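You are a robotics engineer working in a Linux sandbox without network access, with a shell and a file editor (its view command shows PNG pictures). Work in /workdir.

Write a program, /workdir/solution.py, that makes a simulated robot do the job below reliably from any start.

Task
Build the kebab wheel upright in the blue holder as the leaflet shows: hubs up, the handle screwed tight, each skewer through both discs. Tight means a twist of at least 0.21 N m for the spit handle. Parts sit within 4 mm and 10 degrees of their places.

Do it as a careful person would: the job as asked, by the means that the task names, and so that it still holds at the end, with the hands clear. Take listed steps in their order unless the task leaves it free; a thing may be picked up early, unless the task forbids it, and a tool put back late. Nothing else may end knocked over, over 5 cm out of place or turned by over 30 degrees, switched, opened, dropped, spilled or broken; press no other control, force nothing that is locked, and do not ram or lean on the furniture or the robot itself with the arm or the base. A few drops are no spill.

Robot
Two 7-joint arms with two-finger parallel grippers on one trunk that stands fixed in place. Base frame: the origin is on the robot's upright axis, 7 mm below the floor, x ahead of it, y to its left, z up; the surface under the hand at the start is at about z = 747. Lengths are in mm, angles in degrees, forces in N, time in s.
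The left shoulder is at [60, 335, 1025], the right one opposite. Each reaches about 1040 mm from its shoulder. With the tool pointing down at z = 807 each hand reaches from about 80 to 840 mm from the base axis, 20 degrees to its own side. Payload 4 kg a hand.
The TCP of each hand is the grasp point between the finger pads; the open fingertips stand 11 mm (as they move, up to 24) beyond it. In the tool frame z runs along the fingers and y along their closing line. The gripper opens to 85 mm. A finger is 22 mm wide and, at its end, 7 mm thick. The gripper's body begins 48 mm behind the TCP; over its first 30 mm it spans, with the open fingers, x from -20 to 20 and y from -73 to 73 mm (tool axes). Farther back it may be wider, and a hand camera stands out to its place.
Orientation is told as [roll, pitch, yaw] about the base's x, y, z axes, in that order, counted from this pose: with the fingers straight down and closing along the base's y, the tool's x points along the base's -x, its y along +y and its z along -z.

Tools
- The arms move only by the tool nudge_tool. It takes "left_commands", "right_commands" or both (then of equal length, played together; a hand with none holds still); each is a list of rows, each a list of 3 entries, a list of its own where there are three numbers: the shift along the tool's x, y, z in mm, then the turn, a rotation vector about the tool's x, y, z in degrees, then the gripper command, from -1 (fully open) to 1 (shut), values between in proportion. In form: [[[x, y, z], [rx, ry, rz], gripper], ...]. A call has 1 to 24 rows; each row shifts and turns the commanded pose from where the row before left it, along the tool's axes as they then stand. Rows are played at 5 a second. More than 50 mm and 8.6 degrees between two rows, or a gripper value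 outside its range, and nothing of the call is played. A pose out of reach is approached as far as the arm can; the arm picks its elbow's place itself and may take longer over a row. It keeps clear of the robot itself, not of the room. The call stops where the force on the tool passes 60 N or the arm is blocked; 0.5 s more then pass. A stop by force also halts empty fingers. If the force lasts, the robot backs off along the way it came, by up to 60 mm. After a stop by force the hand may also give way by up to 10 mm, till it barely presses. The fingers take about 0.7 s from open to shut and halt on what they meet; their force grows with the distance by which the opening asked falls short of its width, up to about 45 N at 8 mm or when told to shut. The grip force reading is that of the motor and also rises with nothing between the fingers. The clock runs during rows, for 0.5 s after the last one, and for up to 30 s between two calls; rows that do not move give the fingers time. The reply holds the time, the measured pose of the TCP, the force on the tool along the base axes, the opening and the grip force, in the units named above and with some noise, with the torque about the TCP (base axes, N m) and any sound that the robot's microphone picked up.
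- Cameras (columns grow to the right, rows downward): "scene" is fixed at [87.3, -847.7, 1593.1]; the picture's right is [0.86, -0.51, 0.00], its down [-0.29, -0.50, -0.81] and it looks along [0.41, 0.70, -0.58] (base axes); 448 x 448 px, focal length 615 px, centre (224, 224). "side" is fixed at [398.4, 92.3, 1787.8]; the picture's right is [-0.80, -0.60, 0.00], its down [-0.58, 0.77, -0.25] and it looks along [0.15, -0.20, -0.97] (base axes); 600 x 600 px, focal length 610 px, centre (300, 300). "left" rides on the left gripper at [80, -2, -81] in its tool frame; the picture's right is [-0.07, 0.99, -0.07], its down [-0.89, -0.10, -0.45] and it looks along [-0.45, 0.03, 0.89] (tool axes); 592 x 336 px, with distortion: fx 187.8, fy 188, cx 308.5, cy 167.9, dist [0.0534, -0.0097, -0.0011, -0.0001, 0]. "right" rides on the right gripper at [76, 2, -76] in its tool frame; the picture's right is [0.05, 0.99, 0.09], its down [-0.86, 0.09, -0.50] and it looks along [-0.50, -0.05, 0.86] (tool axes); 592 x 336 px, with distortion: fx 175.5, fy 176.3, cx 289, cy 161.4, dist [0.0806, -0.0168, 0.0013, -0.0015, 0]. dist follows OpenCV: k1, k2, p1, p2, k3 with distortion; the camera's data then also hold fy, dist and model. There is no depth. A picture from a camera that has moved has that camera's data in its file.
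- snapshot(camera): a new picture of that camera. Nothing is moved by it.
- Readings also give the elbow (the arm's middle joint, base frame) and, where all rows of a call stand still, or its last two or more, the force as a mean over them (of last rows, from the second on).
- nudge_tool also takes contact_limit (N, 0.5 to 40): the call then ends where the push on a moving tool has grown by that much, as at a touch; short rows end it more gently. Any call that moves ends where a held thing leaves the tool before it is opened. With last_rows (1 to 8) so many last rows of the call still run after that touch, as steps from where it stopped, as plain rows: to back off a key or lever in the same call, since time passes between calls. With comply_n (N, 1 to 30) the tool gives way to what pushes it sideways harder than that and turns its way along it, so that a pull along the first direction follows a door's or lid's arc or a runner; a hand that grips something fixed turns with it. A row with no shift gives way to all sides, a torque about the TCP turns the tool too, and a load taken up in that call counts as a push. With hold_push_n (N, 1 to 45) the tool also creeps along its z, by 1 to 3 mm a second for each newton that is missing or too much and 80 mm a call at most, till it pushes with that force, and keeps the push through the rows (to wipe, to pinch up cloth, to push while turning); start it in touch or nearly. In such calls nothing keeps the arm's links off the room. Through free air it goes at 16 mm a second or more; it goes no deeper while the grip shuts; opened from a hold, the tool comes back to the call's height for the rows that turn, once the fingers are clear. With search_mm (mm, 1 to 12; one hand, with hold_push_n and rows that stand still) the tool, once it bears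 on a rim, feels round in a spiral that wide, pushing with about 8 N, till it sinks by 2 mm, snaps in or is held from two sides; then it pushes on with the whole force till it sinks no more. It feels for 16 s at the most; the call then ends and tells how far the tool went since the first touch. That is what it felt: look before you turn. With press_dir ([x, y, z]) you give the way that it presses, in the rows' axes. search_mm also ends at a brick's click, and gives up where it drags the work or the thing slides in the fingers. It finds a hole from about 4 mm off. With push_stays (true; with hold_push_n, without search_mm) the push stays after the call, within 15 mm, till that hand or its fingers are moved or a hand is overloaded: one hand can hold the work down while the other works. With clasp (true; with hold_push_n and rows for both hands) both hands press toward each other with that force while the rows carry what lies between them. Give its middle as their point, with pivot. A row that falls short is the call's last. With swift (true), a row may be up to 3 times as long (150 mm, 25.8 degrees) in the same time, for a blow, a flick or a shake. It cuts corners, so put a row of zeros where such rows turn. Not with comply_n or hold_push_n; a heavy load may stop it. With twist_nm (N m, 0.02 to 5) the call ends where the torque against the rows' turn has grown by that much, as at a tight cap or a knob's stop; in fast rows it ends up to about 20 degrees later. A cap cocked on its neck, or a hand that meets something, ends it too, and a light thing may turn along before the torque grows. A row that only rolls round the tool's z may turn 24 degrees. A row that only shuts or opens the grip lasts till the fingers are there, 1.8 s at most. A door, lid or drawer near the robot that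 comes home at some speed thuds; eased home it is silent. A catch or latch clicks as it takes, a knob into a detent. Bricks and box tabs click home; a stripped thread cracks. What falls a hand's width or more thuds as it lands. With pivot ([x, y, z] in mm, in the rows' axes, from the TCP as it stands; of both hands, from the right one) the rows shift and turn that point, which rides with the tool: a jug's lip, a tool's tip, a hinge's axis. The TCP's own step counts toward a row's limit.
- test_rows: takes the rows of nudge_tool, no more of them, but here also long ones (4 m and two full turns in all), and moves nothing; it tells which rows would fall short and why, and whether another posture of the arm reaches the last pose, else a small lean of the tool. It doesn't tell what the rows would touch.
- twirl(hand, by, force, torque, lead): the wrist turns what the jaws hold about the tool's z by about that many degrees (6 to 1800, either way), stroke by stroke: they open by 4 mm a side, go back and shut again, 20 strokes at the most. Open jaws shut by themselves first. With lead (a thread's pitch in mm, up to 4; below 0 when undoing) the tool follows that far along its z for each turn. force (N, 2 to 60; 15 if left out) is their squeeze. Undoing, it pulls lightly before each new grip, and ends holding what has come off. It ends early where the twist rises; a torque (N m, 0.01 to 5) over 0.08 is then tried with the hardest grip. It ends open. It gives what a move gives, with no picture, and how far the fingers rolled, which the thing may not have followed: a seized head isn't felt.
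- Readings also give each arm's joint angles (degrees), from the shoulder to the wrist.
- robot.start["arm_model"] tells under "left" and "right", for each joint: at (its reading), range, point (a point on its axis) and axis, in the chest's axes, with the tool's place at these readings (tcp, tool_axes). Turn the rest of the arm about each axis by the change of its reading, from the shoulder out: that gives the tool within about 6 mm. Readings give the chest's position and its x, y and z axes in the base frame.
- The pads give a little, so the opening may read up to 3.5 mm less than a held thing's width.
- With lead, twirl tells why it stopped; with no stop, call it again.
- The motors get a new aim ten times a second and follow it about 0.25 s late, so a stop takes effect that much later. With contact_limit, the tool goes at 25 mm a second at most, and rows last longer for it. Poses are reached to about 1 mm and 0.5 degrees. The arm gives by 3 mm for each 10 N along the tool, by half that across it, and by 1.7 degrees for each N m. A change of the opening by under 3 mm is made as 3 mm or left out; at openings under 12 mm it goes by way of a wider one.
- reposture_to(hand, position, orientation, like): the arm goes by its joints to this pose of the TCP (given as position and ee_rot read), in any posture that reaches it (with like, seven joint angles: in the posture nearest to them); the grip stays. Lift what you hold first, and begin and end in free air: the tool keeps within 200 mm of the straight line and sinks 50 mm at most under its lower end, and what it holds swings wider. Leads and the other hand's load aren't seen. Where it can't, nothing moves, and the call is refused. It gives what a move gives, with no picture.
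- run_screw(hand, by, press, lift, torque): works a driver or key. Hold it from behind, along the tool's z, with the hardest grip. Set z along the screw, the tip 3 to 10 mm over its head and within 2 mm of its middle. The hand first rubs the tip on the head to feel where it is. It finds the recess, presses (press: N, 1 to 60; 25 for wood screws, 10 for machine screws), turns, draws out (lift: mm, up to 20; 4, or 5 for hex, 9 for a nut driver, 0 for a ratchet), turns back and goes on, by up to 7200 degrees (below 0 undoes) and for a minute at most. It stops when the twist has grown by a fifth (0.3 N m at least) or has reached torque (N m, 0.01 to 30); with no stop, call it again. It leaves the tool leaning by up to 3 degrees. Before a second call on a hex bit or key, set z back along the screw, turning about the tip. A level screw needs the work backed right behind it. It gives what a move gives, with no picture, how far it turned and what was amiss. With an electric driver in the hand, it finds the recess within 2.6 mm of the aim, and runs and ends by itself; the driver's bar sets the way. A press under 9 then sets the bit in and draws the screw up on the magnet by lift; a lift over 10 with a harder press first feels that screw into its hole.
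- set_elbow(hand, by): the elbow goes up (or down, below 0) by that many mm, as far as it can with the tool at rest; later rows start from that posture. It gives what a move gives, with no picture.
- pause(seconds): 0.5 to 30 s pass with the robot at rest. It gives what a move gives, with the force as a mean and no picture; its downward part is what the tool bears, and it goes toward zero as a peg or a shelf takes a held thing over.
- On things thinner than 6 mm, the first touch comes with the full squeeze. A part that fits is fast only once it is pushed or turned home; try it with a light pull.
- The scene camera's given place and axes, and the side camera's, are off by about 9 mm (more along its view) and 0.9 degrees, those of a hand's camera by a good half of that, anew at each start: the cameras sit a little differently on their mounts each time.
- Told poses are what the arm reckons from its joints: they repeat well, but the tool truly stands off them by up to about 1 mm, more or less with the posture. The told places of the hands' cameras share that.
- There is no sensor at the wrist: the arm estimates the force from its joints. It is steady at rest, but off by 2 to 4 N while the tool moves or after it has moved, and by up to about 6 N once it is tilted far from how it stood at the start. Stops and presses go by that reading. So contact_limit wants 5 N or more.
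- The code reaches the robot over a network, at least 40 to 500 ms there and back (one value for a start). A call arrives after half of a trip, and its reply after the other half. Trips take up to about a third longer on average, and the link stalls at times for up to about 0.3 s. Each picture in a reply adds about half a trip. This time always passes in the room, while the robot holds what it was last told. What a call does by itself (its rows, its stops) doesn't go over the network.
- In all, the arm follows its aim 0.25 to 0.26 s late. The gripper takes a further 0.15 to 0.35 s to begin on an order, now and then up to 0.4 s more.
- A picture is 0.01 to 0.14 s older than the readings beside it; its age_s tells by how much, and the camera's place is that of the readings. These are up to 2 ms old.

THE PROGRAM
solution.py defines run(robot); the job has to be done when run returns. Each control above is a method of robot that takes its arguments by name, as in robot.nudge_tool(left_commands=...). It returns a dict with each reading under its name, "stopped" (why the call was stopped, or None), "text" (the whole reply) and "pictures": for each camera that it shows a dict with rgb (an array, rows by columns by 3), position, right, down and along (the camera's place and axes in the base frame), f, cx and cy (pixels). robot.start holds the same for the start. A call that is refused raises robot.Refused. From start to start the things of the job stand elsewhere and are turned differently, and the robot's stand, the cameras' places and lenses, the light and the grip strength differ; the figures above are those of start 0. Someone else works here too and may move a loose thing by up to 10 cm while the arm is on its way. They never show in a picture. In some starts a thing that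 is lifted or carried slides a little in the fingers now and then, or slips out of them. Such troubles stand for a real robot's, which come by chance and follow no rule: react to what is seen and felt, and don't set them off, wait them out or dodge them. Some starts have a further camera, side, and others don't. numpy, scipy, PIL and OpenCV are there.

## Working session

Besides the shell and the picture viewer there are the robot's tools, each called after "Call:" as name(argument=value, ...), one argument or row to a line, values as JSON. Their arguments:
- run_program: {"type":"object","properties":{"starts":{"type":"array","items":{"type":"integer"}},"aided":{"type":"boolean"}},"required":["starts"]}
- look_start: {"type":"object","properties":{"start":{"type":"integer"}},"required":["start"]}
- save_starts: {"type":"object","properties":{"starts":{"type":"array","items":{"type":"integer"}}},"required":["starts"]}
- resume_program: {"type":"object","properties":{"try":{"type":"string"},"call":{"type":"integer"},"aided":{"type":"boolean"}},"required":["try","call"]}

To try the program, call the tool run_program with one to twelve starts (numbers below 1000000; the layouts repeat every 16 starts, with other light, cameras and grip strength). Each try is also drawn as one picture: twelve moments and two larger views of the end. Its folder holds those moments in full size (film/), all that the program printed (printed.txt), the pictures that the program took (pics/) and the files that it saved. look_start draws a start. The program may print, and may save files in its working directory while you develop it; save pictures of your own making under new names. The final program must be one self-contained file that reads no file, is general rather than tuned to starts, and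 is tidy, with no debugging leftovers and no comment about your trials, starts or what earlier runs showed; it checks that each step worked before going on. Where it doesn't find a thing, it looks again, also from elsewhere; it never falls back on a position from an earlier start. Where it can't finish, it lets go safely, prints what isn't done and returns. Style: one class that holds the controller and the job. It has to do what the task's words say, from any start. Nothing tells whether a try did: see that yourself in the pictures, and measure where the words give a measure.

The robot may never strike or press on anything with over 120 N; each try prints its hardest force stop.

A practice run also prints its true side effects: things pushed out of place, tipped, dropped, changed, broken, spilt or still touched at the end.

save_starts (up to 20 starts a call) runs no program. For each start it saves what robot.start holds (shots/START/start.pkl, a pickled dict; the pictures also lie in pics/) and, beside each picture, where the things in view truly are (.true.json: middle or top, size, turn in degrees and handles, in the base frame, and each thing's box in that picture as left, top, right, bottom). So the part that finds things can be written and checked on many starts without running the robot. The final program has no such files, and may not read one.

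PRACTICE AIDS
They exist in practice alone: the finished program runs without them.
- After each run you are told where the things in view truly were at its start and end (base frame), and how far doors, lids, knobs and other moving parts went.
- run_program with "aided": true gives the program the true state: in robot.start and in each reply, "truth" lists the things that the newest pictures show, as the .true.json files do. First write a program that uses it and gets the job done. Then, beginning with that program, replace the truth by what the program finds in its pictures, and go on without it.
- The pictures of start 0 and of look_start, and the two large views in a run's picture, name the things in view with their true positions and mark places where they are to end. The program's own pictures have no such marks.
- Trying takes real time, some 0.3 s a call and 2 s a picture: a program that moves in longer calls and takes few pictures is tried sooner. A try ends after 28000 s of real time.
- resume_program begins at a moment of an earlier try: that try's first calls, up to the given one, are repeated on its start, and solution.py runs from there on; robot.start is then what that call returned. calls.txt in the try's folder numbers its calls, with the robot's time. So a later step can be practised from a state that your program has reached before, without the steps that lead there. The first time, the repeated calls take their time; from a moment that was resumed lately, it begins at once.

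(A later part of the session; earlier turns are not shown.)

```bash
cd /workdir; for f in /tmp/r_handle.txt /tmp/r_disc2.txt /tmp/r_disc1.txt; do echo == $f; wc -l $f; cut -c1-200 $f | head -60; done; ls /tmp/bad_*.png; wc -l src/*.py; ps aux | grep python | head
```

```text
== /tmp/r_handle.txt
80 /tmp/r_handle.txt
0 1 [783.  68.] 0 0 2 
0 2 [783.  55.] 0 0 2 
0 3 [773. -27.] 0 0 2 
0 4 [783.  94.] 0 0 2 
0 5 [676.  54.] 0 1 5 
1 1 [433. 101.] 0 1 6 
1 2 [420. 169.] 0 0 2 
1 3 [486. 179.] 0 0 2 
1 4 [408. 180.] 0 0 2 
1 5 [407.  58.] 0 0 3 
2 1 [540. -81.] 0 0 2 
2 2 [564. -60.] 0 0 3 
2 3 [561. -16.] 0 0 2 
2 4 [ 550. -149.] 0 0 2 
2 5 [ 573. -173.] 0 1 7 
3 1 [ 589. -268.] 0 1 10 
3 2 [ 690. -222.] 0 0 2 
3 3 [ 734. -245.] 0 1 18 
3 4 [ 602. -312.] 0 1 6 
3 5 [ 728. -225.] 0 0 3 
4 1 [625.  98.] 0 0 2 
4 2 [485.  21.] 0 0 7 
4 3 [599.  99.] 0 0 10 
4 4 [583. 108.] 0 0 19 
4 5 [610.  42.] 0 1 92 
5 1 [707. -86.] 0 0 18 
5 2 [699.  27.] 4 4 116 {'no hand can take the spit handle'}
5 3 [614. -27.] 4 4 34 {'no hand can take the spit handle'}
5 4 [692.  16.] 3 2 68 {'touch', 'the right hand has no free way', 'no hand can take the spit handle'}
5 5 [707. -44.] 0 1 33 
6 1 [636. -91.] 0 1 15 
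6 2 [646. -89.] 4 4 59 {'no hand can take the spit handle'}
6 3 [626. -91.] 4 4 27 {'no hand can take the spit handle'}
6 4 [ 617. -110.] 3 3 65 {'the right hand has no free way', 'no hand can take the spit handle'}
6 5 [ 628. -254.] 0 1 11 
7 1 [664. 186.] 0 0 3 
7 2 [682.  98.] 0 1 7 
7 3 [592. 140.] 0 0 2 
7 4 [659. 206.] 0 0 5 
7 5 [679. 229.] 0 0 3 
8 1 [634. -39.] 0 1 9 
8 2 [622.  93.] 4 4 36 {'no hand can take the spit handle'}
8 3 [608.  -3.] 0 1 20 
8 4 [633. -21.] 0 1 8 
8 5 [611.  -8.] 0 1 12 
9 1 [ 634. -149.] 0 1 8 
9 2 [ 647. -241.] 0 0 3 
9 3 [ 622. -136.] 4 4 16 {'no hand can take the spit handle'}
9 4 [ 655. -221.] 0 0 3 
9 5 [ 658. -248.] 0 0 3 
10 1 [ 754. -147.] 0 1 7 
10 2 [ 820. -181.] 0 1 7 
10 3 [ 748. -124.] 0 1 8 
10 4 [ 772. -234.] 0 1 8 
10 5 [ 805. -179.] 0 1 7 
11 1 [478.  35.] 0 0 3 
11 2 [442. -36.] 0 0 3 
11 3 [493. -71.] 0 0 3 
11 4 [530. -41.] 0 1 8 
11 5 [510. -64.] 0 0 3 
== /tmp/r_disc2.txt
64 /tmp/r_disc2.txt
0 1 [523. 250.] 0 0 2 
0 2 [615. 315.] 0 0 2 
0 3 [666. 285.] 0 0 2 
0 4 [685. 233.] 0 0 2 
1 1 [392. 224.] 0 0 2 
1 2 [378. 293.] 0 0 2 
1 3 [445. 302.] 0 0 2 
1 4 [471. 251.] 0 0 2 
2 1 [640. 289.] 0 0 2 
2 2 [761. 202.] 0 0 2 
2 3 [660. 354.] 0 0 2 
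2 4 [650. 221.] 0 0 2 
3 1 [415.  92.] 0 0 2 
3 2 [379. 194.] 0 0 2 
3 3 [423. 172.] 0 0 2 
3 4 [396.  56.] 0 0 2 
4 1 [672. 218.] 0 0 2 
4 2 [606. 230.] 0 0 2 
4 3 [646. 220.] 0 0 2 
4 4 [632. 110.] 0 0 2 
5 1 [794. 329.] 0 0 2 
5 2 [702. 269.] 0 0 2 
5 3 [746. 273.] 0 0 3 
5 4 [843. 278.] 0 0 5 
6 1 [547.  55.] 0 0 2 
6 2 [466.  76.] 0 0 2 
6 3 [528. 200.] 0 0 2 
6 4 [518. 181.] 0 0 2 
7 1 [665. 259.] 0 0 2 
7 2 [628. 273.] 0 0 2 
7 3 [661. 279.] 0 0 2 
7 4 [693. 225.] 0 0 4 
8 1 [407. 244.] 0 0 2 
8 2 [553. 269.] 0 0 2 
8 3 [456. 219.] 0 0 2 
8 4 [447. 326.] 0 0 2 
9 1 [725. 152.] 0 0 2 
9 2 [839. 189.] 0 0 4 
9 3 [816. 172.] 0 0 11 
9 4 [774. 173.] 0 0 16 
10 1 [630. 220.] 0 0 15 
10 2 [611. 255.] 0 0 19 
10 3 [615. 218.] 0 0 14 
10 4 [678. 247.] 0 0 16 
11 1 [658. 332.] 0 0 14 
11 2 [554. 347.] 0 0 23 
11 3 [605. 313.] 0 0 28 
11 4 [642. 343.] 0 0 21 
12 1 [507. 334.] 0 0 14 
12 2 [617. 278.] 0 0 13 
12 3 [571. 341.] 0 0 15 
12 4 [479. 330.] 0 0 10 
13 1 [811. 421.] 0 0 9 
13 2 [685. 378.] 0 0 4 
13 3 [727. 262.] 0 0 3 
13 4 [795. 319.] 0 0 3 
14 1 [803. 205.] 0 0 5 
14 2 [797. 263.] 0 0 9 
14 3 [768. 305.] 0 0 4 
14 4 [773. 300.] 0 0 4 
== /tmp/r_disc1.txt
64 /tmp/r_disc1.txt
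0 1 [470.  25.] 0 0 2 
0 2 [410. 101.] 0 0 3 
0 3 [461.  71.] 0 0 3 
0 4 [481.  81.] 0 0 5 
1 1 [539. 230.] 0 0 2 
1 2 [589. 300.] 0 0 5 
1 3 [592. 307.] 0 0 5 
1 4 [618. 257.] 0 0 8 
2 1 [508. 104.] 0 0 17 
2 2 [601. 147.] 0 0 7 
2 3 [528. 169.] 0 0 8 
2 4 [517.  36.] 0 0 8 
3 1 [776. 188.] 0 0 7 
3 2 [741. 290.] 0 0 8 
3 3 [784. 268.] 0 0 6 
3 4 [653. 201.] 0 0 3 
4 1 [449.  71.] 0 0 5 
4 2 [383.  84.] 0 0 3 
4 3 [424.  73.] 0 0 2 
4 4 [409. -36.] 0 0 7 
5 1 [504. 224.] 0 0 5 
5 2 [412. 164.] 0 0 7 
5 3 [457. 168.] 0 0 7 
5 4 [553. 173.] 0 0 7 
6 1 [395. -63.] 0 0 2 
6 2 [ 399. -185.] 0 0 2 
6 3 [460. -61.] 0 0 3 
6 4 [451. -80.] 0 0 3 
7 1 [455. 161.] 0 0 3 
7 2 [418. 175.] 0 0 3 
7 3 [452. 180.] 0 0 5 
7 4 [484. 126.] 0 0 2 
8 1 [329.  40.] 0 0 3 
8 2 [369. 154.] 0 0 3 
8 3 [378.  15.] 0 0 3 
8 4 [369. 122.] 0 0 3 
9 1 [383.  40.] 0 0 3 
9 2 [498.  77.] 0 0 5 
9 3 [475.  59.] 0 0 4 
9 4 [433.  61.] 0 0 2 
10 1 [497.  19.] 0 0 4 
10 2 [478.  54.] 0 0 4 
10 3 [482.  17.] 0 0 3 
10 4 [545.  46.] 0 0 3 
11 1 [512. 234.] 0 0 6 
11 2 [476. 162.] 0 0 8 
11 3 [537. 261.] 0 0 2 
11 4 [528. 224.] 0 0 2 
12 1 [747. 303.] 0 0 2 
12 2 [764. 226.] 0 0 3 
12 3 [718. 289.] 0 0 3 
12 4 [727. 148.] 0 0 2 
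13 1 [579. 220.] 0 0 3 
13 2 [453. 178.] 0 0 5 
13 3 [472. 129.] 0 0 5 
13 4 [563. 118.] 0 0 4 
14 1 [542. 192.] 0 0 4 
14 2 [639. 307.] 0 0 2 
14 3 [611. 349.] 0 0 3 
14 4 [615. 344.] 0 0 2 
/tmp/bad_4_12_1.png
/tmp/bad_4_5_2.png
/tmp/bad_4_5_3.png
/tmp/bad_4_6_2.png
/tmp/bad_4_6_3.png
/tmp/bad_4_8_2.png
/tmp/bad_4_9_3.png
  134 src/a_geom.py
  108 src/b_things.py
  247 src/c_arm.py
  410 src/d_vision.py
  210 src/e_ctrl.py
  211 src/f_find.py
  240 src/g_hand.py
  199 src/h_job.py
    4 src/z_run.py
 1763 total
agent    25064  0.0  0.0   4320  2680 ?        S    06:55   0:00 grep python
```

```bash
cd /workdir; cat src/a_geom.py src/b_things.py src/c_arm.py
```

```text
"""Builds the kebab wheel in the blue holder with two arms and their hand cameras.

Things are found and measured by fitting their known outlines to the edges in
the pictures. Lengths are in mm, angles in degrees, poses are 4 x 4 matrices.
"""
import itertools
from contextlib import suppress
from functools import lru_cache, partial

import cv2
import numpy as np
from numpy.linalg import inv, norm
from scipy.spatial import ConvexHull
from scipy.spatial.transform import Rotation

X, Y, Z = np.eye(3)


class Record:
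    """A bundle of named values."""

    def __init__(self, **values):
        vars(self).update(values)


# ---------------------------------------------------------------- geometry

def unit(v):
    return v / np.maximum(norm(v, axis=-1, keepdims=True), 1e-9)


def heading(v):
    return np.degrees(np.arctan2(v[1], v[0]))


def toward(azimuth, elevation=0.0):
    a, e = np.radians([azimuth, elevation])
    return np.array([np.cos(a) * np.cos(e), np.sin(a) * np.cos(e), np.sin(e)])


def wrap(angle, period=360.0):
    return (angle + period / 2) % period - period / 2


def angle_between(a, b):
    return np.degrees(np.arccos(np.clip(unit(a) @ unit(b), -1, 1)))


def shift(v):
    pose = np.eye(4)
    pose[:3, 3] = v
    return pose


def turn(rotvec, about=(0, 0, 0)):
    pose = np.eye(4)
    pose[:3, :3] = cv2.Rodrigues(np.radians(np.asarray(rotvec, float)))[0]
    pose[:3, 3] = about - pose[:3, :3] @ about
    return pose


def turn_of(pose):
    return Rotation.from_matrix(pose[..., :3, :3]).as_rotvec(degrees=True)


def frame(origin, z, x):
    """The pose at origin with the given z axis and its x axis as near to x as can be."""
    pose = shift(origin)
    z = unit(np.asarray(z, float))
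    y = unit(np.cross(z, x))
    pose[:3, :3] = np.column_stack([np.cross(y, z), y, z])
    return pose


def moved(pose, points):
    return np.asarray(points) @ pose[:3, :3].T + pose[:3, 3]


def leaning(azimuth, tilt, roll=0.0):
    """A tool whose wrist leans toward azimuth; without roll its camera is on that side."""
    return turn(Z * azimuth) @ turn(Y * tilt) @ turn(Z * roll) @ turn(X * 180)


def ring(radius, z, sides=32, at=(0, 0), phase=0.0):
    a = np.radians(phase + np.arange(sides) * 360 / sides)
    return np.column_stack([at[0] + radius * np.cos(a), at[1] + radius * np.sin(a), np.full(sides, z)])


def lathe(*profile, **how):
    """The corners of a convex body of rotation or prism, from (radius, z) pairs."""
    return np.vstack([ring(radius, z, **how) for radius, z in profile])


def grid(*axes):
    return np.stack(np.meshgrid(*axes, indexing="ij"), -1).reshape(-1, len(axes)).astype(float)


def solid(corners):
    centre = (corners.min(0) + corners.max(0)) / 2
    return Record(planes=np.unique(ConvexHull(corners).equations.round(5), axis=0), corners=corners,
                  centre=centre, radius=norm(corners - centre, axis=1).max())


def outside(body, points):
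    """How far points lie outside a convex solid, at least."""
    return (points @ body.planes[:, :3].T + body.planes[:, 3]).max(-1)


def shape(bodies, holes=(), step=1.5):
    """Convex solids and points along their edges; holes are (rim corners, face normal)."""
    def along(a, b, first, second, sharp, index):
        count = max(1, round(norm(b - a) / step))
        return [[*(a + (b - a) * (i + 0.5) / count), *unit(b - a), *first, *second, sharp, index]
                for i in range(count)]

    solids, rows = [solid(corners) for corners in bodies], []
    for index, corners in enumerate(bodies):
        hull = ConvexHull(corners)
        for face, k in itertools.product(range(hull.nsimplex), range(3)):
            first, second = hull.equations[[face, hull.neighbors[face, k]], :3]
            if face < hull.neighbors[face, k] and first @ second < 0.9999:
                ends = corners[np.delete(hull.simplices[face], k)]
                rows += along(*ends, first, second, first @ second < 0.6, index)
    rows = np.array(rows)
    aside = 0.3 * unit(rows[:, 6:9] - rows[:, 9:12])
    free = [(rows[:, 13] == index) | (outside(body, rows[:, :3] + sign * aside) > 0)
            for index, body in enumerate(solids) for sign in (1, -1)]
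    rows = rows[np.all(free, 0)].tolist()
    for corners, normal in holes:
        for a, b in zip(corners, np.roll(corners, 1, 0)):
            rows += along(a, b, normal, normal, True, -1)
    rows = np.array(rows)
    return Record(solids=solids, points=rows[:, :3], tangents=rows[:, 3:6], first=rows[:, 6:9],
                  second=rows[:, 9:12], sharp=rows[:, 12] > 0, body=rows[:, 13].astype(int))


# ---------------------------------------------------------------- the things

HOLE_CIRCLE = [46 * toward(60 * i) for i in range(6)]
SOCKET_MOUTH, SOCKET_FLOOR = 46.0, 10.0
COLLAR_TOP, SLEEVE_TOP, PLATE = 58.0, 177.0, 2.5
SKEWER_SHAFT = 135.0
PITCH, THREAD = 1.25, 8.0
SEATED = 4.0


def kind(name, bodies, holes=(), step=1.5, period=0, **facts):
    """A sort of thing. Its z axis runs from its foot to its top; it repeats every period degrees."""
    outline = shape(bodies, holes, step)
    points = outline.points[np.unique(outline.points // 4, axis=0, return_index=True)[1]]
    return Record(name=name, period=period, length=max(corners[:, 2].max() for corners in bodies),
                  balls=np.column_stack([points, np.zeros(len(points))]), **vars(outline), **facts)


def middle(thing):
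    return moved(thing.pose, Z * thing.kind.length / 2)


def upright(pose):
    return pose[2, 2] > 0.9


def end_over_end(thing):
    return thing.pose @ turn(X * 180, Z * thing.kind.length / 2)


def turned(pose, end, step):
    return [turn(Z * yaw) @ pose for yaw in np.arange(0, end, step)]


def lying(height, middle, slope=0.0):
    return frame(Z * height, toward(0, slope), Y) @ shift(-Z * middle)


HOLDER = kind(
    "holder", [grid([-50, 50], [-32, 32], [0, 9]), lathe((20, 9), (20, SOCKET_MOUTH))],
    [(ring(7.5, SOCKET_MOUTH, 6), Z), (ring(20.1, 9), Z)], period=180,
    colour="blue", spots=grid([-40, 40], [-15, 15], [9]), rests=turned(np.eye(4), 180, 10))
ROD = kind(
    "spit rod", [lathe((4.6, 0), (7, 2.5), (7, 190.5), (4.4, 194.5), sides=6),
                 lathe((12.8, 49), (12.8, COLLAR_TOP)), lathe((3.8, 194.5), (3.8, 209), (1.8, 212), sides=16)],
    period=60, colour="steel", spots=grid([0], [0], [20, 80, 100, 120, 140, 160, 180]), width=14, slack=10,
    rests=turned(lying(24.5, 106), 360, 4), attitudes=[lying(10.4, 106, -2.9)])
DISC = kind(
    "skewer disc", [lathe((43.1, 0), (43.1, PLATE), sides=48), lathe((12, PLATE), (12, 19))]
    + [lathe((11.5, 0), (11.5, PLATE), sides=24, at=at) for at in HOLE_CIRCLE],
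    [(ring(7.5, 19, 6), Z), (ring(7.5, 0, 6), -Z)]
    + [(ring(3.45, z, 14, at), face) for at in HOLE_CIRCLE for z, face in ((PLATE, Z), (0, -Z))],
    period=60, colour="steel", spots=ring(30, PLATE, 8), width=24, slack=14, rests=turned(np.eye(4), 60, 7.5),
    attitudes=[np.eye(4)])
SLEEVE = kind(
    "spacer sleeve", [lathe((10.4, 0), (10.4, 100))], [(ring(7.8, 100), Z), (ring(7.8, 0), -Z)],
    colour="brass", spots=grid([0], [0], range(10, 91, 20)), width=21, slack=16, rests=[shift(Z * 8)],
    attitudes=[np.eye(4), lying(10.4, 50)])
HANDLE = kind(
    "spit handle", [lathe((12.8, 0), (14.7, 4), (14.7, 40.5), (11.6, 45), sides=8, phase=22.5)], period=45,
    colour="black", spots=grid([-6, 6], [0], [8, 22, 36]), width=27, slack=11,
    rests=turned(lying(13.7, 22.5), 180, 15), attitudes=[np.eye(4), lying(13.7, 22.5)])
SKEWER = kind(
    "kebab skewer", [lathe((6.4, SKEWER_SHAFT), (6.4, 167), (4.6, 170), sides=24),
                     lathe((0.5, 0), (2, 7), (2, SKEWER_SHAFT), sides=12)],
    colour="maroon", spots=grid([0], [0], [146, 154, 162]), width=13, slack=12, rests=[shift(Z * 6)],
    attitudes=[lying(4.2, 85, 2.5)])
BLOCK = kind("skewer block", [grid([-65, 65], [-43, 43], [0, 50.5])], step=3, period=180, colour=None)
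SLOTS = grid([-46, 0, 46], [-25, 25], [6])
RACK = kind(
    "block of skewers", [BLOCK.solids[0].corners] + [slot + SKEWER.solids[0].corners for slot in SLOTS], step=3,
    colour="maroon", spots=SLOTS + Z * 154, rests=turned(np.eye(4), 180, 6))
CRADLE = kind(
    "rod rest", [grid([-97, 97], [-21.6, 21.6], [0, 6])]
    + [grid([x - 5.8, x + 5.8], [side * 11.6, side * 21.6], [6, 24]) for x in (-85.4, 62.4) for side in (1, -1)],
    step=2, period=360, colour=None)
PEG = kind("sleeve peg", [lathe((21.7, 0), (21.7, 8)), lathe((6, 8), (6, 50))], colour=None)
CLUTTER = kind("other thing", [lathe((33, 0), (33, 50), (20, 75), sides=12)], step=6, colour="odd")
LEAFLET = kind(
    "leaflet", [np.vstack([grid([0, 190], [-210, 210], [0]), grid([134], [-210, 210], [265])])], step=6,
    period=360, colour="steel", spots=moved(turn(Y * 26.8), grid([0], range(-190, 191, 76), [10, 60, 150])),
    rests=turned(turn(Z * -20), 41, 2))


def atop(base, height, travel):
    """A place in the wheel, on the axis of another thing; the part slides so far down to it."""
    return Record(base=base, hole=None, height=height, travel=travel, targets=[base])


def anywhere(pose, travel=0):
    """A place that is no part of the wheel."""
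    return Record(base=Record(pose=pose), hole=None, height=0, travel=travel, targets=[])


def seat_of(place):
    """The pose of a part in its place. A skewer's runs through a hole in each of its two targets."""
    if place.hole is None:
        return place.base.pose @ shift(Z * place.height)
    top = moved(place.base.pose, HOLE_CIRCLE[place.hole] + Z * PLATE)
    below = min(moved(place.targets[0].pose, HOLE_CIRCLE), key=lambda hole: norm(hole - top))
    return frame(top, top - below, X) @ shift(-Z * SKEWER_SHAFT)


def sits(part, place, tolerance=SEATED):
    seated = Record(kind=part.kind, pose=seat_of(place))
    return norm(middle(part) - middle(seated)) < tolerance and angle_between(part.pose[:3, 2], seated.pose[:3, 2]) < 5


# ---------------------------------------------------------------- the arms

WRIST, UPPER_ARM, FOREARM = 309.3, 421.0, 314.5
STRETCH, FOLD = 722.0, 290.0
EASY_POSTURE = [0, 15, 0, 85, 0, 80, 150]
FOREARM_ROLL = 135
FULLY_OPEN, LET_GO, HOVER = 85.0, 9.0, 25.0


def fingertip(opening):
    """How far the fingertips stand beyond the TCP."""
    return np.sqrt(57.15 ** 2 - (opening / 2 - 5.2) ** 2) - 32.7


@lru_cache(None)
def gripper(opening):
    """The hand in its tool frame: convex solids, and balls that cover them."""
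    y, tip = opening / 2, fingertip(opening)
    pad = grid([-11, 11], [y, y + 7.5], [tip - 38, tip])
    back = np.vstack([grid([-11, 11], [y + 7, y + 14], [tip - 38, tip - 12]), grid([-11, 11], [y + 7], [tip - 5])])
    links = np.vstack([grid([-14, 14], [y, y + 16], [tip - 37]), grid([-14, 14], [y + 33], [tip - 45]),
                       grid([-20, 20], [y - 1, y + 14], [tip - 46]), grid([-20, 20], [5, 20], [-85]),
                       grid([-14, 14], [45, 66 + y / 6], [tip - 90, tip - 103])])
    bodies = [(corners * [1, side, 1], spacing, radius) for side in (1, -1)
              for corners, spacing, radius in ((pad, 7.6, 0), (back, 9, 1), (links, 14, 3))]
    bodies += [(grid([-21, 21], [-43, 43], [-100, -48]), 13, 2), (grid([38, 110], [-27, 27], [-125, -72]), 18, 4),
               (grid([-58, -30], [-24, 24], [-125, -80]), 18, 4), (grid([30, 88], [-50, 50], [-178, -143]), 20, 5)]
    solids, balls = [], [[0, 0, z, 41] for z in range(-115, -300, -25)] + [[0, 0, -95, 36]]
    for corners, spacing, radius in bodies:
        solids.append(solid(corners))
        inner = grid(*(np.linspace(a, b, int(np.ceil((b - a) / spacing)) + 1)
                       for a, b in zip(corners.min(0), corners.max(0))))
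        depth = -outside(solids[-1], inner)
        skin = np.unique(np.vstack([corners, inner[(depth > -3) & (depth < 0.6 * spacing)]]), axis=0)
        balls += np.column_stack([skin, np.full(len(skin), radius)]).tolist()
    solids.append(solid(lathe((41, -85), (45, -350), sides=10)))
    return Record(solids=solids, balls=np.array(balls))


def pad_edges(*lines):
    """The edges of the open finger pads that the hand's own camera sees, from one pad's pairs of ends."""
    ends = np.vstack([np.multiply(lines, [1, side, 1]) for side in (1, -1)])
    points = np.vstack([np.linspace(a, b, 16) for a, b in ends])
    faces = np.tile(X, (len(points), 1))
    return Record(name="finger pads", colour=None, length=0, solids=[], points=points, first=faces, second=faces,
                  tangents=np.repeat(unit(ends[:, 1] - ends[:, 0]), 16, 0), sharp=np.ones(len(points), bool))


OPEN_PADS = pad_edges([(-7, 42.3, 10.1), (8, 42.3, 10.1)], [(-10.9, 42.7, 5), (-10.9, 42.7, -15)],
                      [(10, 44, 9), (10, 48.5, 9)], [(10.7, 49.6, 7), (10.7, 49.6, -2)])


def spun(pose, model):
    """The poses in which a part of this kind is the same as in the given one."""
    return np.array([pose @ turn(Z * spin) for spin in np.arange(0, 360, model.period or 15)])


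def hold(model, dislike, height, tilt, depth, aside=0.0, roll=0, spin=0, width=None):
    """A way to grasp a part, as the tool's poses in its frame; its axis crosses the pads depth behind their tips."""
    width = width or model.width
    pose = shift(Z * height) @ leaning(spin, tilt) @ shift([-aside, 0, depth - fingertip(width)]) @ turn(Z * roll)
    return Record(poses=spun(np.eye(4), model) @ pose, width=width, dislike=dislike + roll / 90)


def loose_holds(model, heights, tilts=(60, 90, 120), spins=(0,), rolls=(0, 180), width=None):
    """Holds that serve to move a long part from wherever it lies, but not to fit it."""
    return [hold(model, 4 + (height != heights[0]) + abs(spin) / 10, height, tilt, 4, 0, roll, spin, width)
            for height, tilt, spin, roll in itertools.product(heights, tilts, spins, rolls)]


HOLDS = {
    ROD: [hold(ROD, abs(tilt - 65) / 10 + dislike, height, tilt, depth, spin=spin, roll=roll)
          for height, tilt in ((92, 50), (95, 65), (80, 78), (120, 78), (130, 90)) for roll in (0, 180)
          for dislike, depth, spin in ((0, 9, 30), (3, 3, 30), (1.5, 7, 42), (1.5, 7, 18), (3, 3, 0))],
    DISC: [hold(DISC, dislike, 13, tilt, 5, 3, roll, spin) for spin in (0, 20, 40)
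           for dislike, tilt, roll in ((1.5, 20, 0), (0.5, 30, 0), (0.5, 40, 0), (1, 58, 180))],
    SLEEVE: [hold(SLEEVE, abs(tilt - 45) / 20 + (12 - depth) / 2, 72, tilt, depth)
             for tilt in (30, 45, 60, 75, 90) for depth in (12, 8, 3)],
    HANDLE: [hold(HANDLE, tilt / 20, 22.5, tilt, depth, roll=roll)
             for tilt, depth in ((15, 6), (30, 6), (45, 5), (60, 7), (75, 8), (90, 9)) for roll in (0, 180)],
    SKEWER: [hold(SKEWER, abs(tilt - 30) / 20, 154, tilt, 8) for tilt in (15, 25, 35, 45, 55, 65, 80)]
    + [hold(SKEWER, 5, 155, tilt, depth) for tilt, depth in ((80, 2.5), (90, 4))]}
LOOSE_HOLDS = {
    ROD: loose_holds(ROD, (106, 30, 165)),
    DISC: [hold(DISC, 4, 13, tilt, 5, 3, 180, spin) for spin in (0, 20, 40) for tilt in (0, 20, 40)],
    SLEEVE: loose_holds(SLEEVE, (50, 20, 80)),
    HANDLE: loose_holds(HANDLE, (22.5, 11, 34), range(45, 136, 15), (0, -15, 15))
    + loose_holds(HANDLE, [22.5], (80, 90, 100), (0, -11, 11, 22), (90, 270), HANDLE.length),
    SKEWER: loose_holds(SKEWER, [152])}

SCREW_PINCH, SCREW_OPENING = Z * (fingertip(HANDLE.width) - 12), HANDLE.width + HANDLE.slack


def reach_for(origin, grasp):
    """The tool's poses on its way to a grasp on a part in a place, and with the part out of there."""
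    seat = seat_of(origin)
    grasp, lift = seat @ grasp, seat[:3, 2] * origin.travel + Z * 12
    return np.stack([grasp @ shift(-Z * 55), grasp @ shift(-Z * 25), grasp, shift(lift) @ grasp], -3)


def lower_to(seated, travel):
    """The tool's poses on its way down to where its part is seated, and back."""
    return np.stack([shift(Z * (travel + HOVER)) @ seated, shift(Z * travel / 2) @ seated, seated,
                     seated @ shift(-Z * 45)], -3)


def outlooks(count=20000):
    """Many orientations of the tool, each with a point in front of its camera."""
    draws = np.random.default_rng(0).uniform([0, 0, 0, -0.6, -0.45, 135], [360, 95, 360, 0.6, 0.25, 290], (count, 6))
    return (np.array([leaning(*angles) for angles in draws[:, :3]]),
            np.column_stack([draws[:, 3:5], np.ones(count)]) * draws[:, 5:])


def matching(pose, other, model):
    """Of the poses in which a part of this kind is the same as in the given one, the nearest to the other."""
    spin = heading((inv(pose) @ other)[:, 0])
    return pose @ turn(Z * (spin - wrap(spin, model.period) if model.period else spin))


def linkage(model, chest):
    """The arm's joints in the base frame. The forearm's roll is kept short of turning the wrist over."""
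    axes = unit(np.array(model["axis"])) @ chest[:3, :3].T
    x, _, z = model["tool_axes"]
    points, limits = moved(chest, model["point"]), np.array(model["range"]).T
    limits[:, 4] = -FOREARM_ROLL, FOREARM_ROLL
    return Record(axes=axes, points=points, at=np.array(model["at"]), limits=limits,
                  tool=chest @ frame(model["tcp"], z, x), shoulder=points[1])


def forward(links, joints):
    """The tool's pose, and each joint's place and axis, at these joint angles."""
    pose, points, axes = np.eye(4), [], []
    for axis, point, angle in zip(links.axes, links.points, joints - links.at):
        points.append(pose[:3, :3] @ point + pose[:3, 3])
        axes.append(pose[:3, :3] @ axis)
        pose = pose @ turn(axis * angle, point)
    return pose @ links.tool, np.array(points), np.array(axes)


def postures(links, joints, path, margin=5):
    """The joint angles that the arm goes through along a path, or None if it would reach an end of its range."""
    low, high = links.limits + [[margin], [-margin]]
    low, high, result = np.minimum(low, joints - 1), np.maximum(high, joints + 1), []
    for goal in path:
        for _ in range(8):
            pose, points, axes = forward(links, joints)
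            error = np.r_[(goal[:3, 3] - pose[:3, 3]) / 500, cv2.Rodrigues(goal[:3, :3] @ pose[:3, :3].T)[0][:, 0]]
            if norm(error) < 0.003:
                break
            slopes = np.vstack([np.cross(axes, pose[:3, 3] - points).T / 500, axes.T])
            step = np.degrees(slopes.T @ np.linalg.solve(slopes @ slopes.T + 1e-4 * np.eye(6), error))
            joints = joints + step / max(1, abs(step).max() / 12)
        else:
            return None
        if (joints < low).any() or (joints > high).any():
            return None
        result.append(joints)
    return result


def wrist_of(pose):
    return pose[..., :3, 3] - WRIST * pose[..., :3, 2]


def within_reach(links, pose, spare=15):
    """The pose, drawn in toward the shoulder as far as need be."""
    span = wrist_of(pose) - links.shoulder
    level = np.sqrt(max((STRETCH - spare) ** 2 - span[2] ** 2, 1))
    return shift(np.r_[span[:2], 0] * min(0, level / norm(span[:2]) - 1)) @ pose


def raised_elbow(links, poses):
    """Where the elbow is for these tool poses when it is as high as can be."""
    span = wrist_of(poses) - links.shoulder
    length, ahead = norm(span, axis=-1, keepdims=True), unit(span)
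    reach = (UPPER_ARM ** 2 - FOREARM ** 2 + length ** 2) / (2 * length)
    rise = np.sqrt(np.maximum(UPPER_ARM ** 2 - reach ** 2, 0))
    return links.shoulder + reach * ahead + rise * unit(Z - ahead[..., 2:] * ahead)


def strain(links, poses):
    """How awkward tool poses are with the elbow up: 0 is easy, infinite is out of reach."""
    span = wrist_of(poses) - links.shoulder
    length, forearm = norm(span, axis=-1), unit(wrist_of(poses) - raised_elbow(links, poses))
    bend = np.degrees(np.arccos(np.clip((forearm * poses[..., :3, 2]).sum(-1), -1, 1)))
    excess = [(length - 670) / 40, (370 - length) / 60, (bend - 90) / 15, (35 - bend) / 12,
              (poses[..., 2, 2] - forearm[..., 2]) / 0.4, (abs(span[..., 1]) - 300) / 80]
    return np.where((length > STRETCH) | (length < FOLD) | (bend > 110), np.inf, (np.maximum(excess, 0) ** 2).sum(0))


def glide(start, goal, long_way=False, stride=24.0, swing=7.0):
    """Poses from start to goal: the TCP on a straight line, the roll either way round."""
    change = inv(start) @ goal
    x, y, z, w = Rotation.from_matrix(change[:3, :3]).as_quat()
    roll = wrap(2 * np.degrees(np.arctan2(z, w)))
    tilt = turn_of(change @ turn(-Z * roll))
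    roll -= long_way * np.copysign(360, roll)
    count = int(max(norm(change[:3, 3]) / stride, np.hypot(norm(tilt) * 1.4, roll) / swing)) + 1
    return [start @ shift(change[:3, 3] * u) @ turn(tilt * u) @ turn(Z * roll * u)
            for u in np.arange(1, count + 1) / count]


def through(stops, **pace):
    return [pose for a, b in zip(stops, stops[1:]) if not np.allclose(a, b) for pose in glide(a, b, **pace)]


def windings(links, joints, chain):
    """The ways round, short or long, by which the wrist gets to a chain of poses and along it."""
    start, onward = forward(links, joints)[0], [chain[0]] + through(chain, stride=40)
    return [long_way for long_way in (False, True) if postures(
        links, joints, [within_reach(links, pose) for pose in glide(start, chain[0], long_way, 50, 12)] + onward, 7)]


def arch(links, start, goal, rise, long_way):
    """A path that crosses over at a height above its lower end."""
    height = min(start[2, 3], goal[2, 3]) + rise
    first, last = (within_reach(links, shift(Z * (height - pose[2, 3])) @ pose, 0) if pose[2, 3] < height else pose
                   for pose in (start, goal))
    between = [within_reach(links, pose) for pose in glide(first, last, long_way, 29, 8)[:-1]]
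    return through([start, first, *between, last, goal], stride=30, swing=8.4) or [goal]


def clearance(balls, things):
    """The least gap between each set of balls (x, y, z, radius) and the things, up to 40 mm."""
    flat = balls.reshape(-1, 4)
    gaps = np.full(len(flat), 40.0)
    for thing in things:
        centres = np.array([body.centre for body in thing.kind.solids])
        size = max(norm(body.centre - centres[0]) + body.radius for body in thing.kind.solids)
        offset = flat[:, :3] - moved(thing.pose, centres[0])
        near = np.flatnonzero(np.einsum("ij,ij->i", offset, offset) < (size + flat[:, 3] + 40) ** 2)
        local = moved(inv(thing.pose), flat[near, :3])
        for body in thing.kind.solids if len(near) else ():
            gap = norm(local - body.centre, axis=1) - body.radius
            close = gap - flat[near, 3] < 25
            gap[close] = np.maximum(gap[close], outside(body, local[close]))
            gaps[near] = np.minimum(gaps[near], gap - flat[near, 3])
    return gaps.reshape(balls.shape[:-1]).min(-1)


def carried(poses, balls):
    """Balls given in the tool frame, at each of the poses."""
    poses = np.asarray(poses)
    centres = balls[:, :3] @ poses[:, :3, :3].transpose(0, 2, 1) + poses[:, None, :3, 3]
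    return np.concatenate([centres, np.broadcast_to(balls[:, 3:], (len(poses), len(balls), 1))], -1)
```

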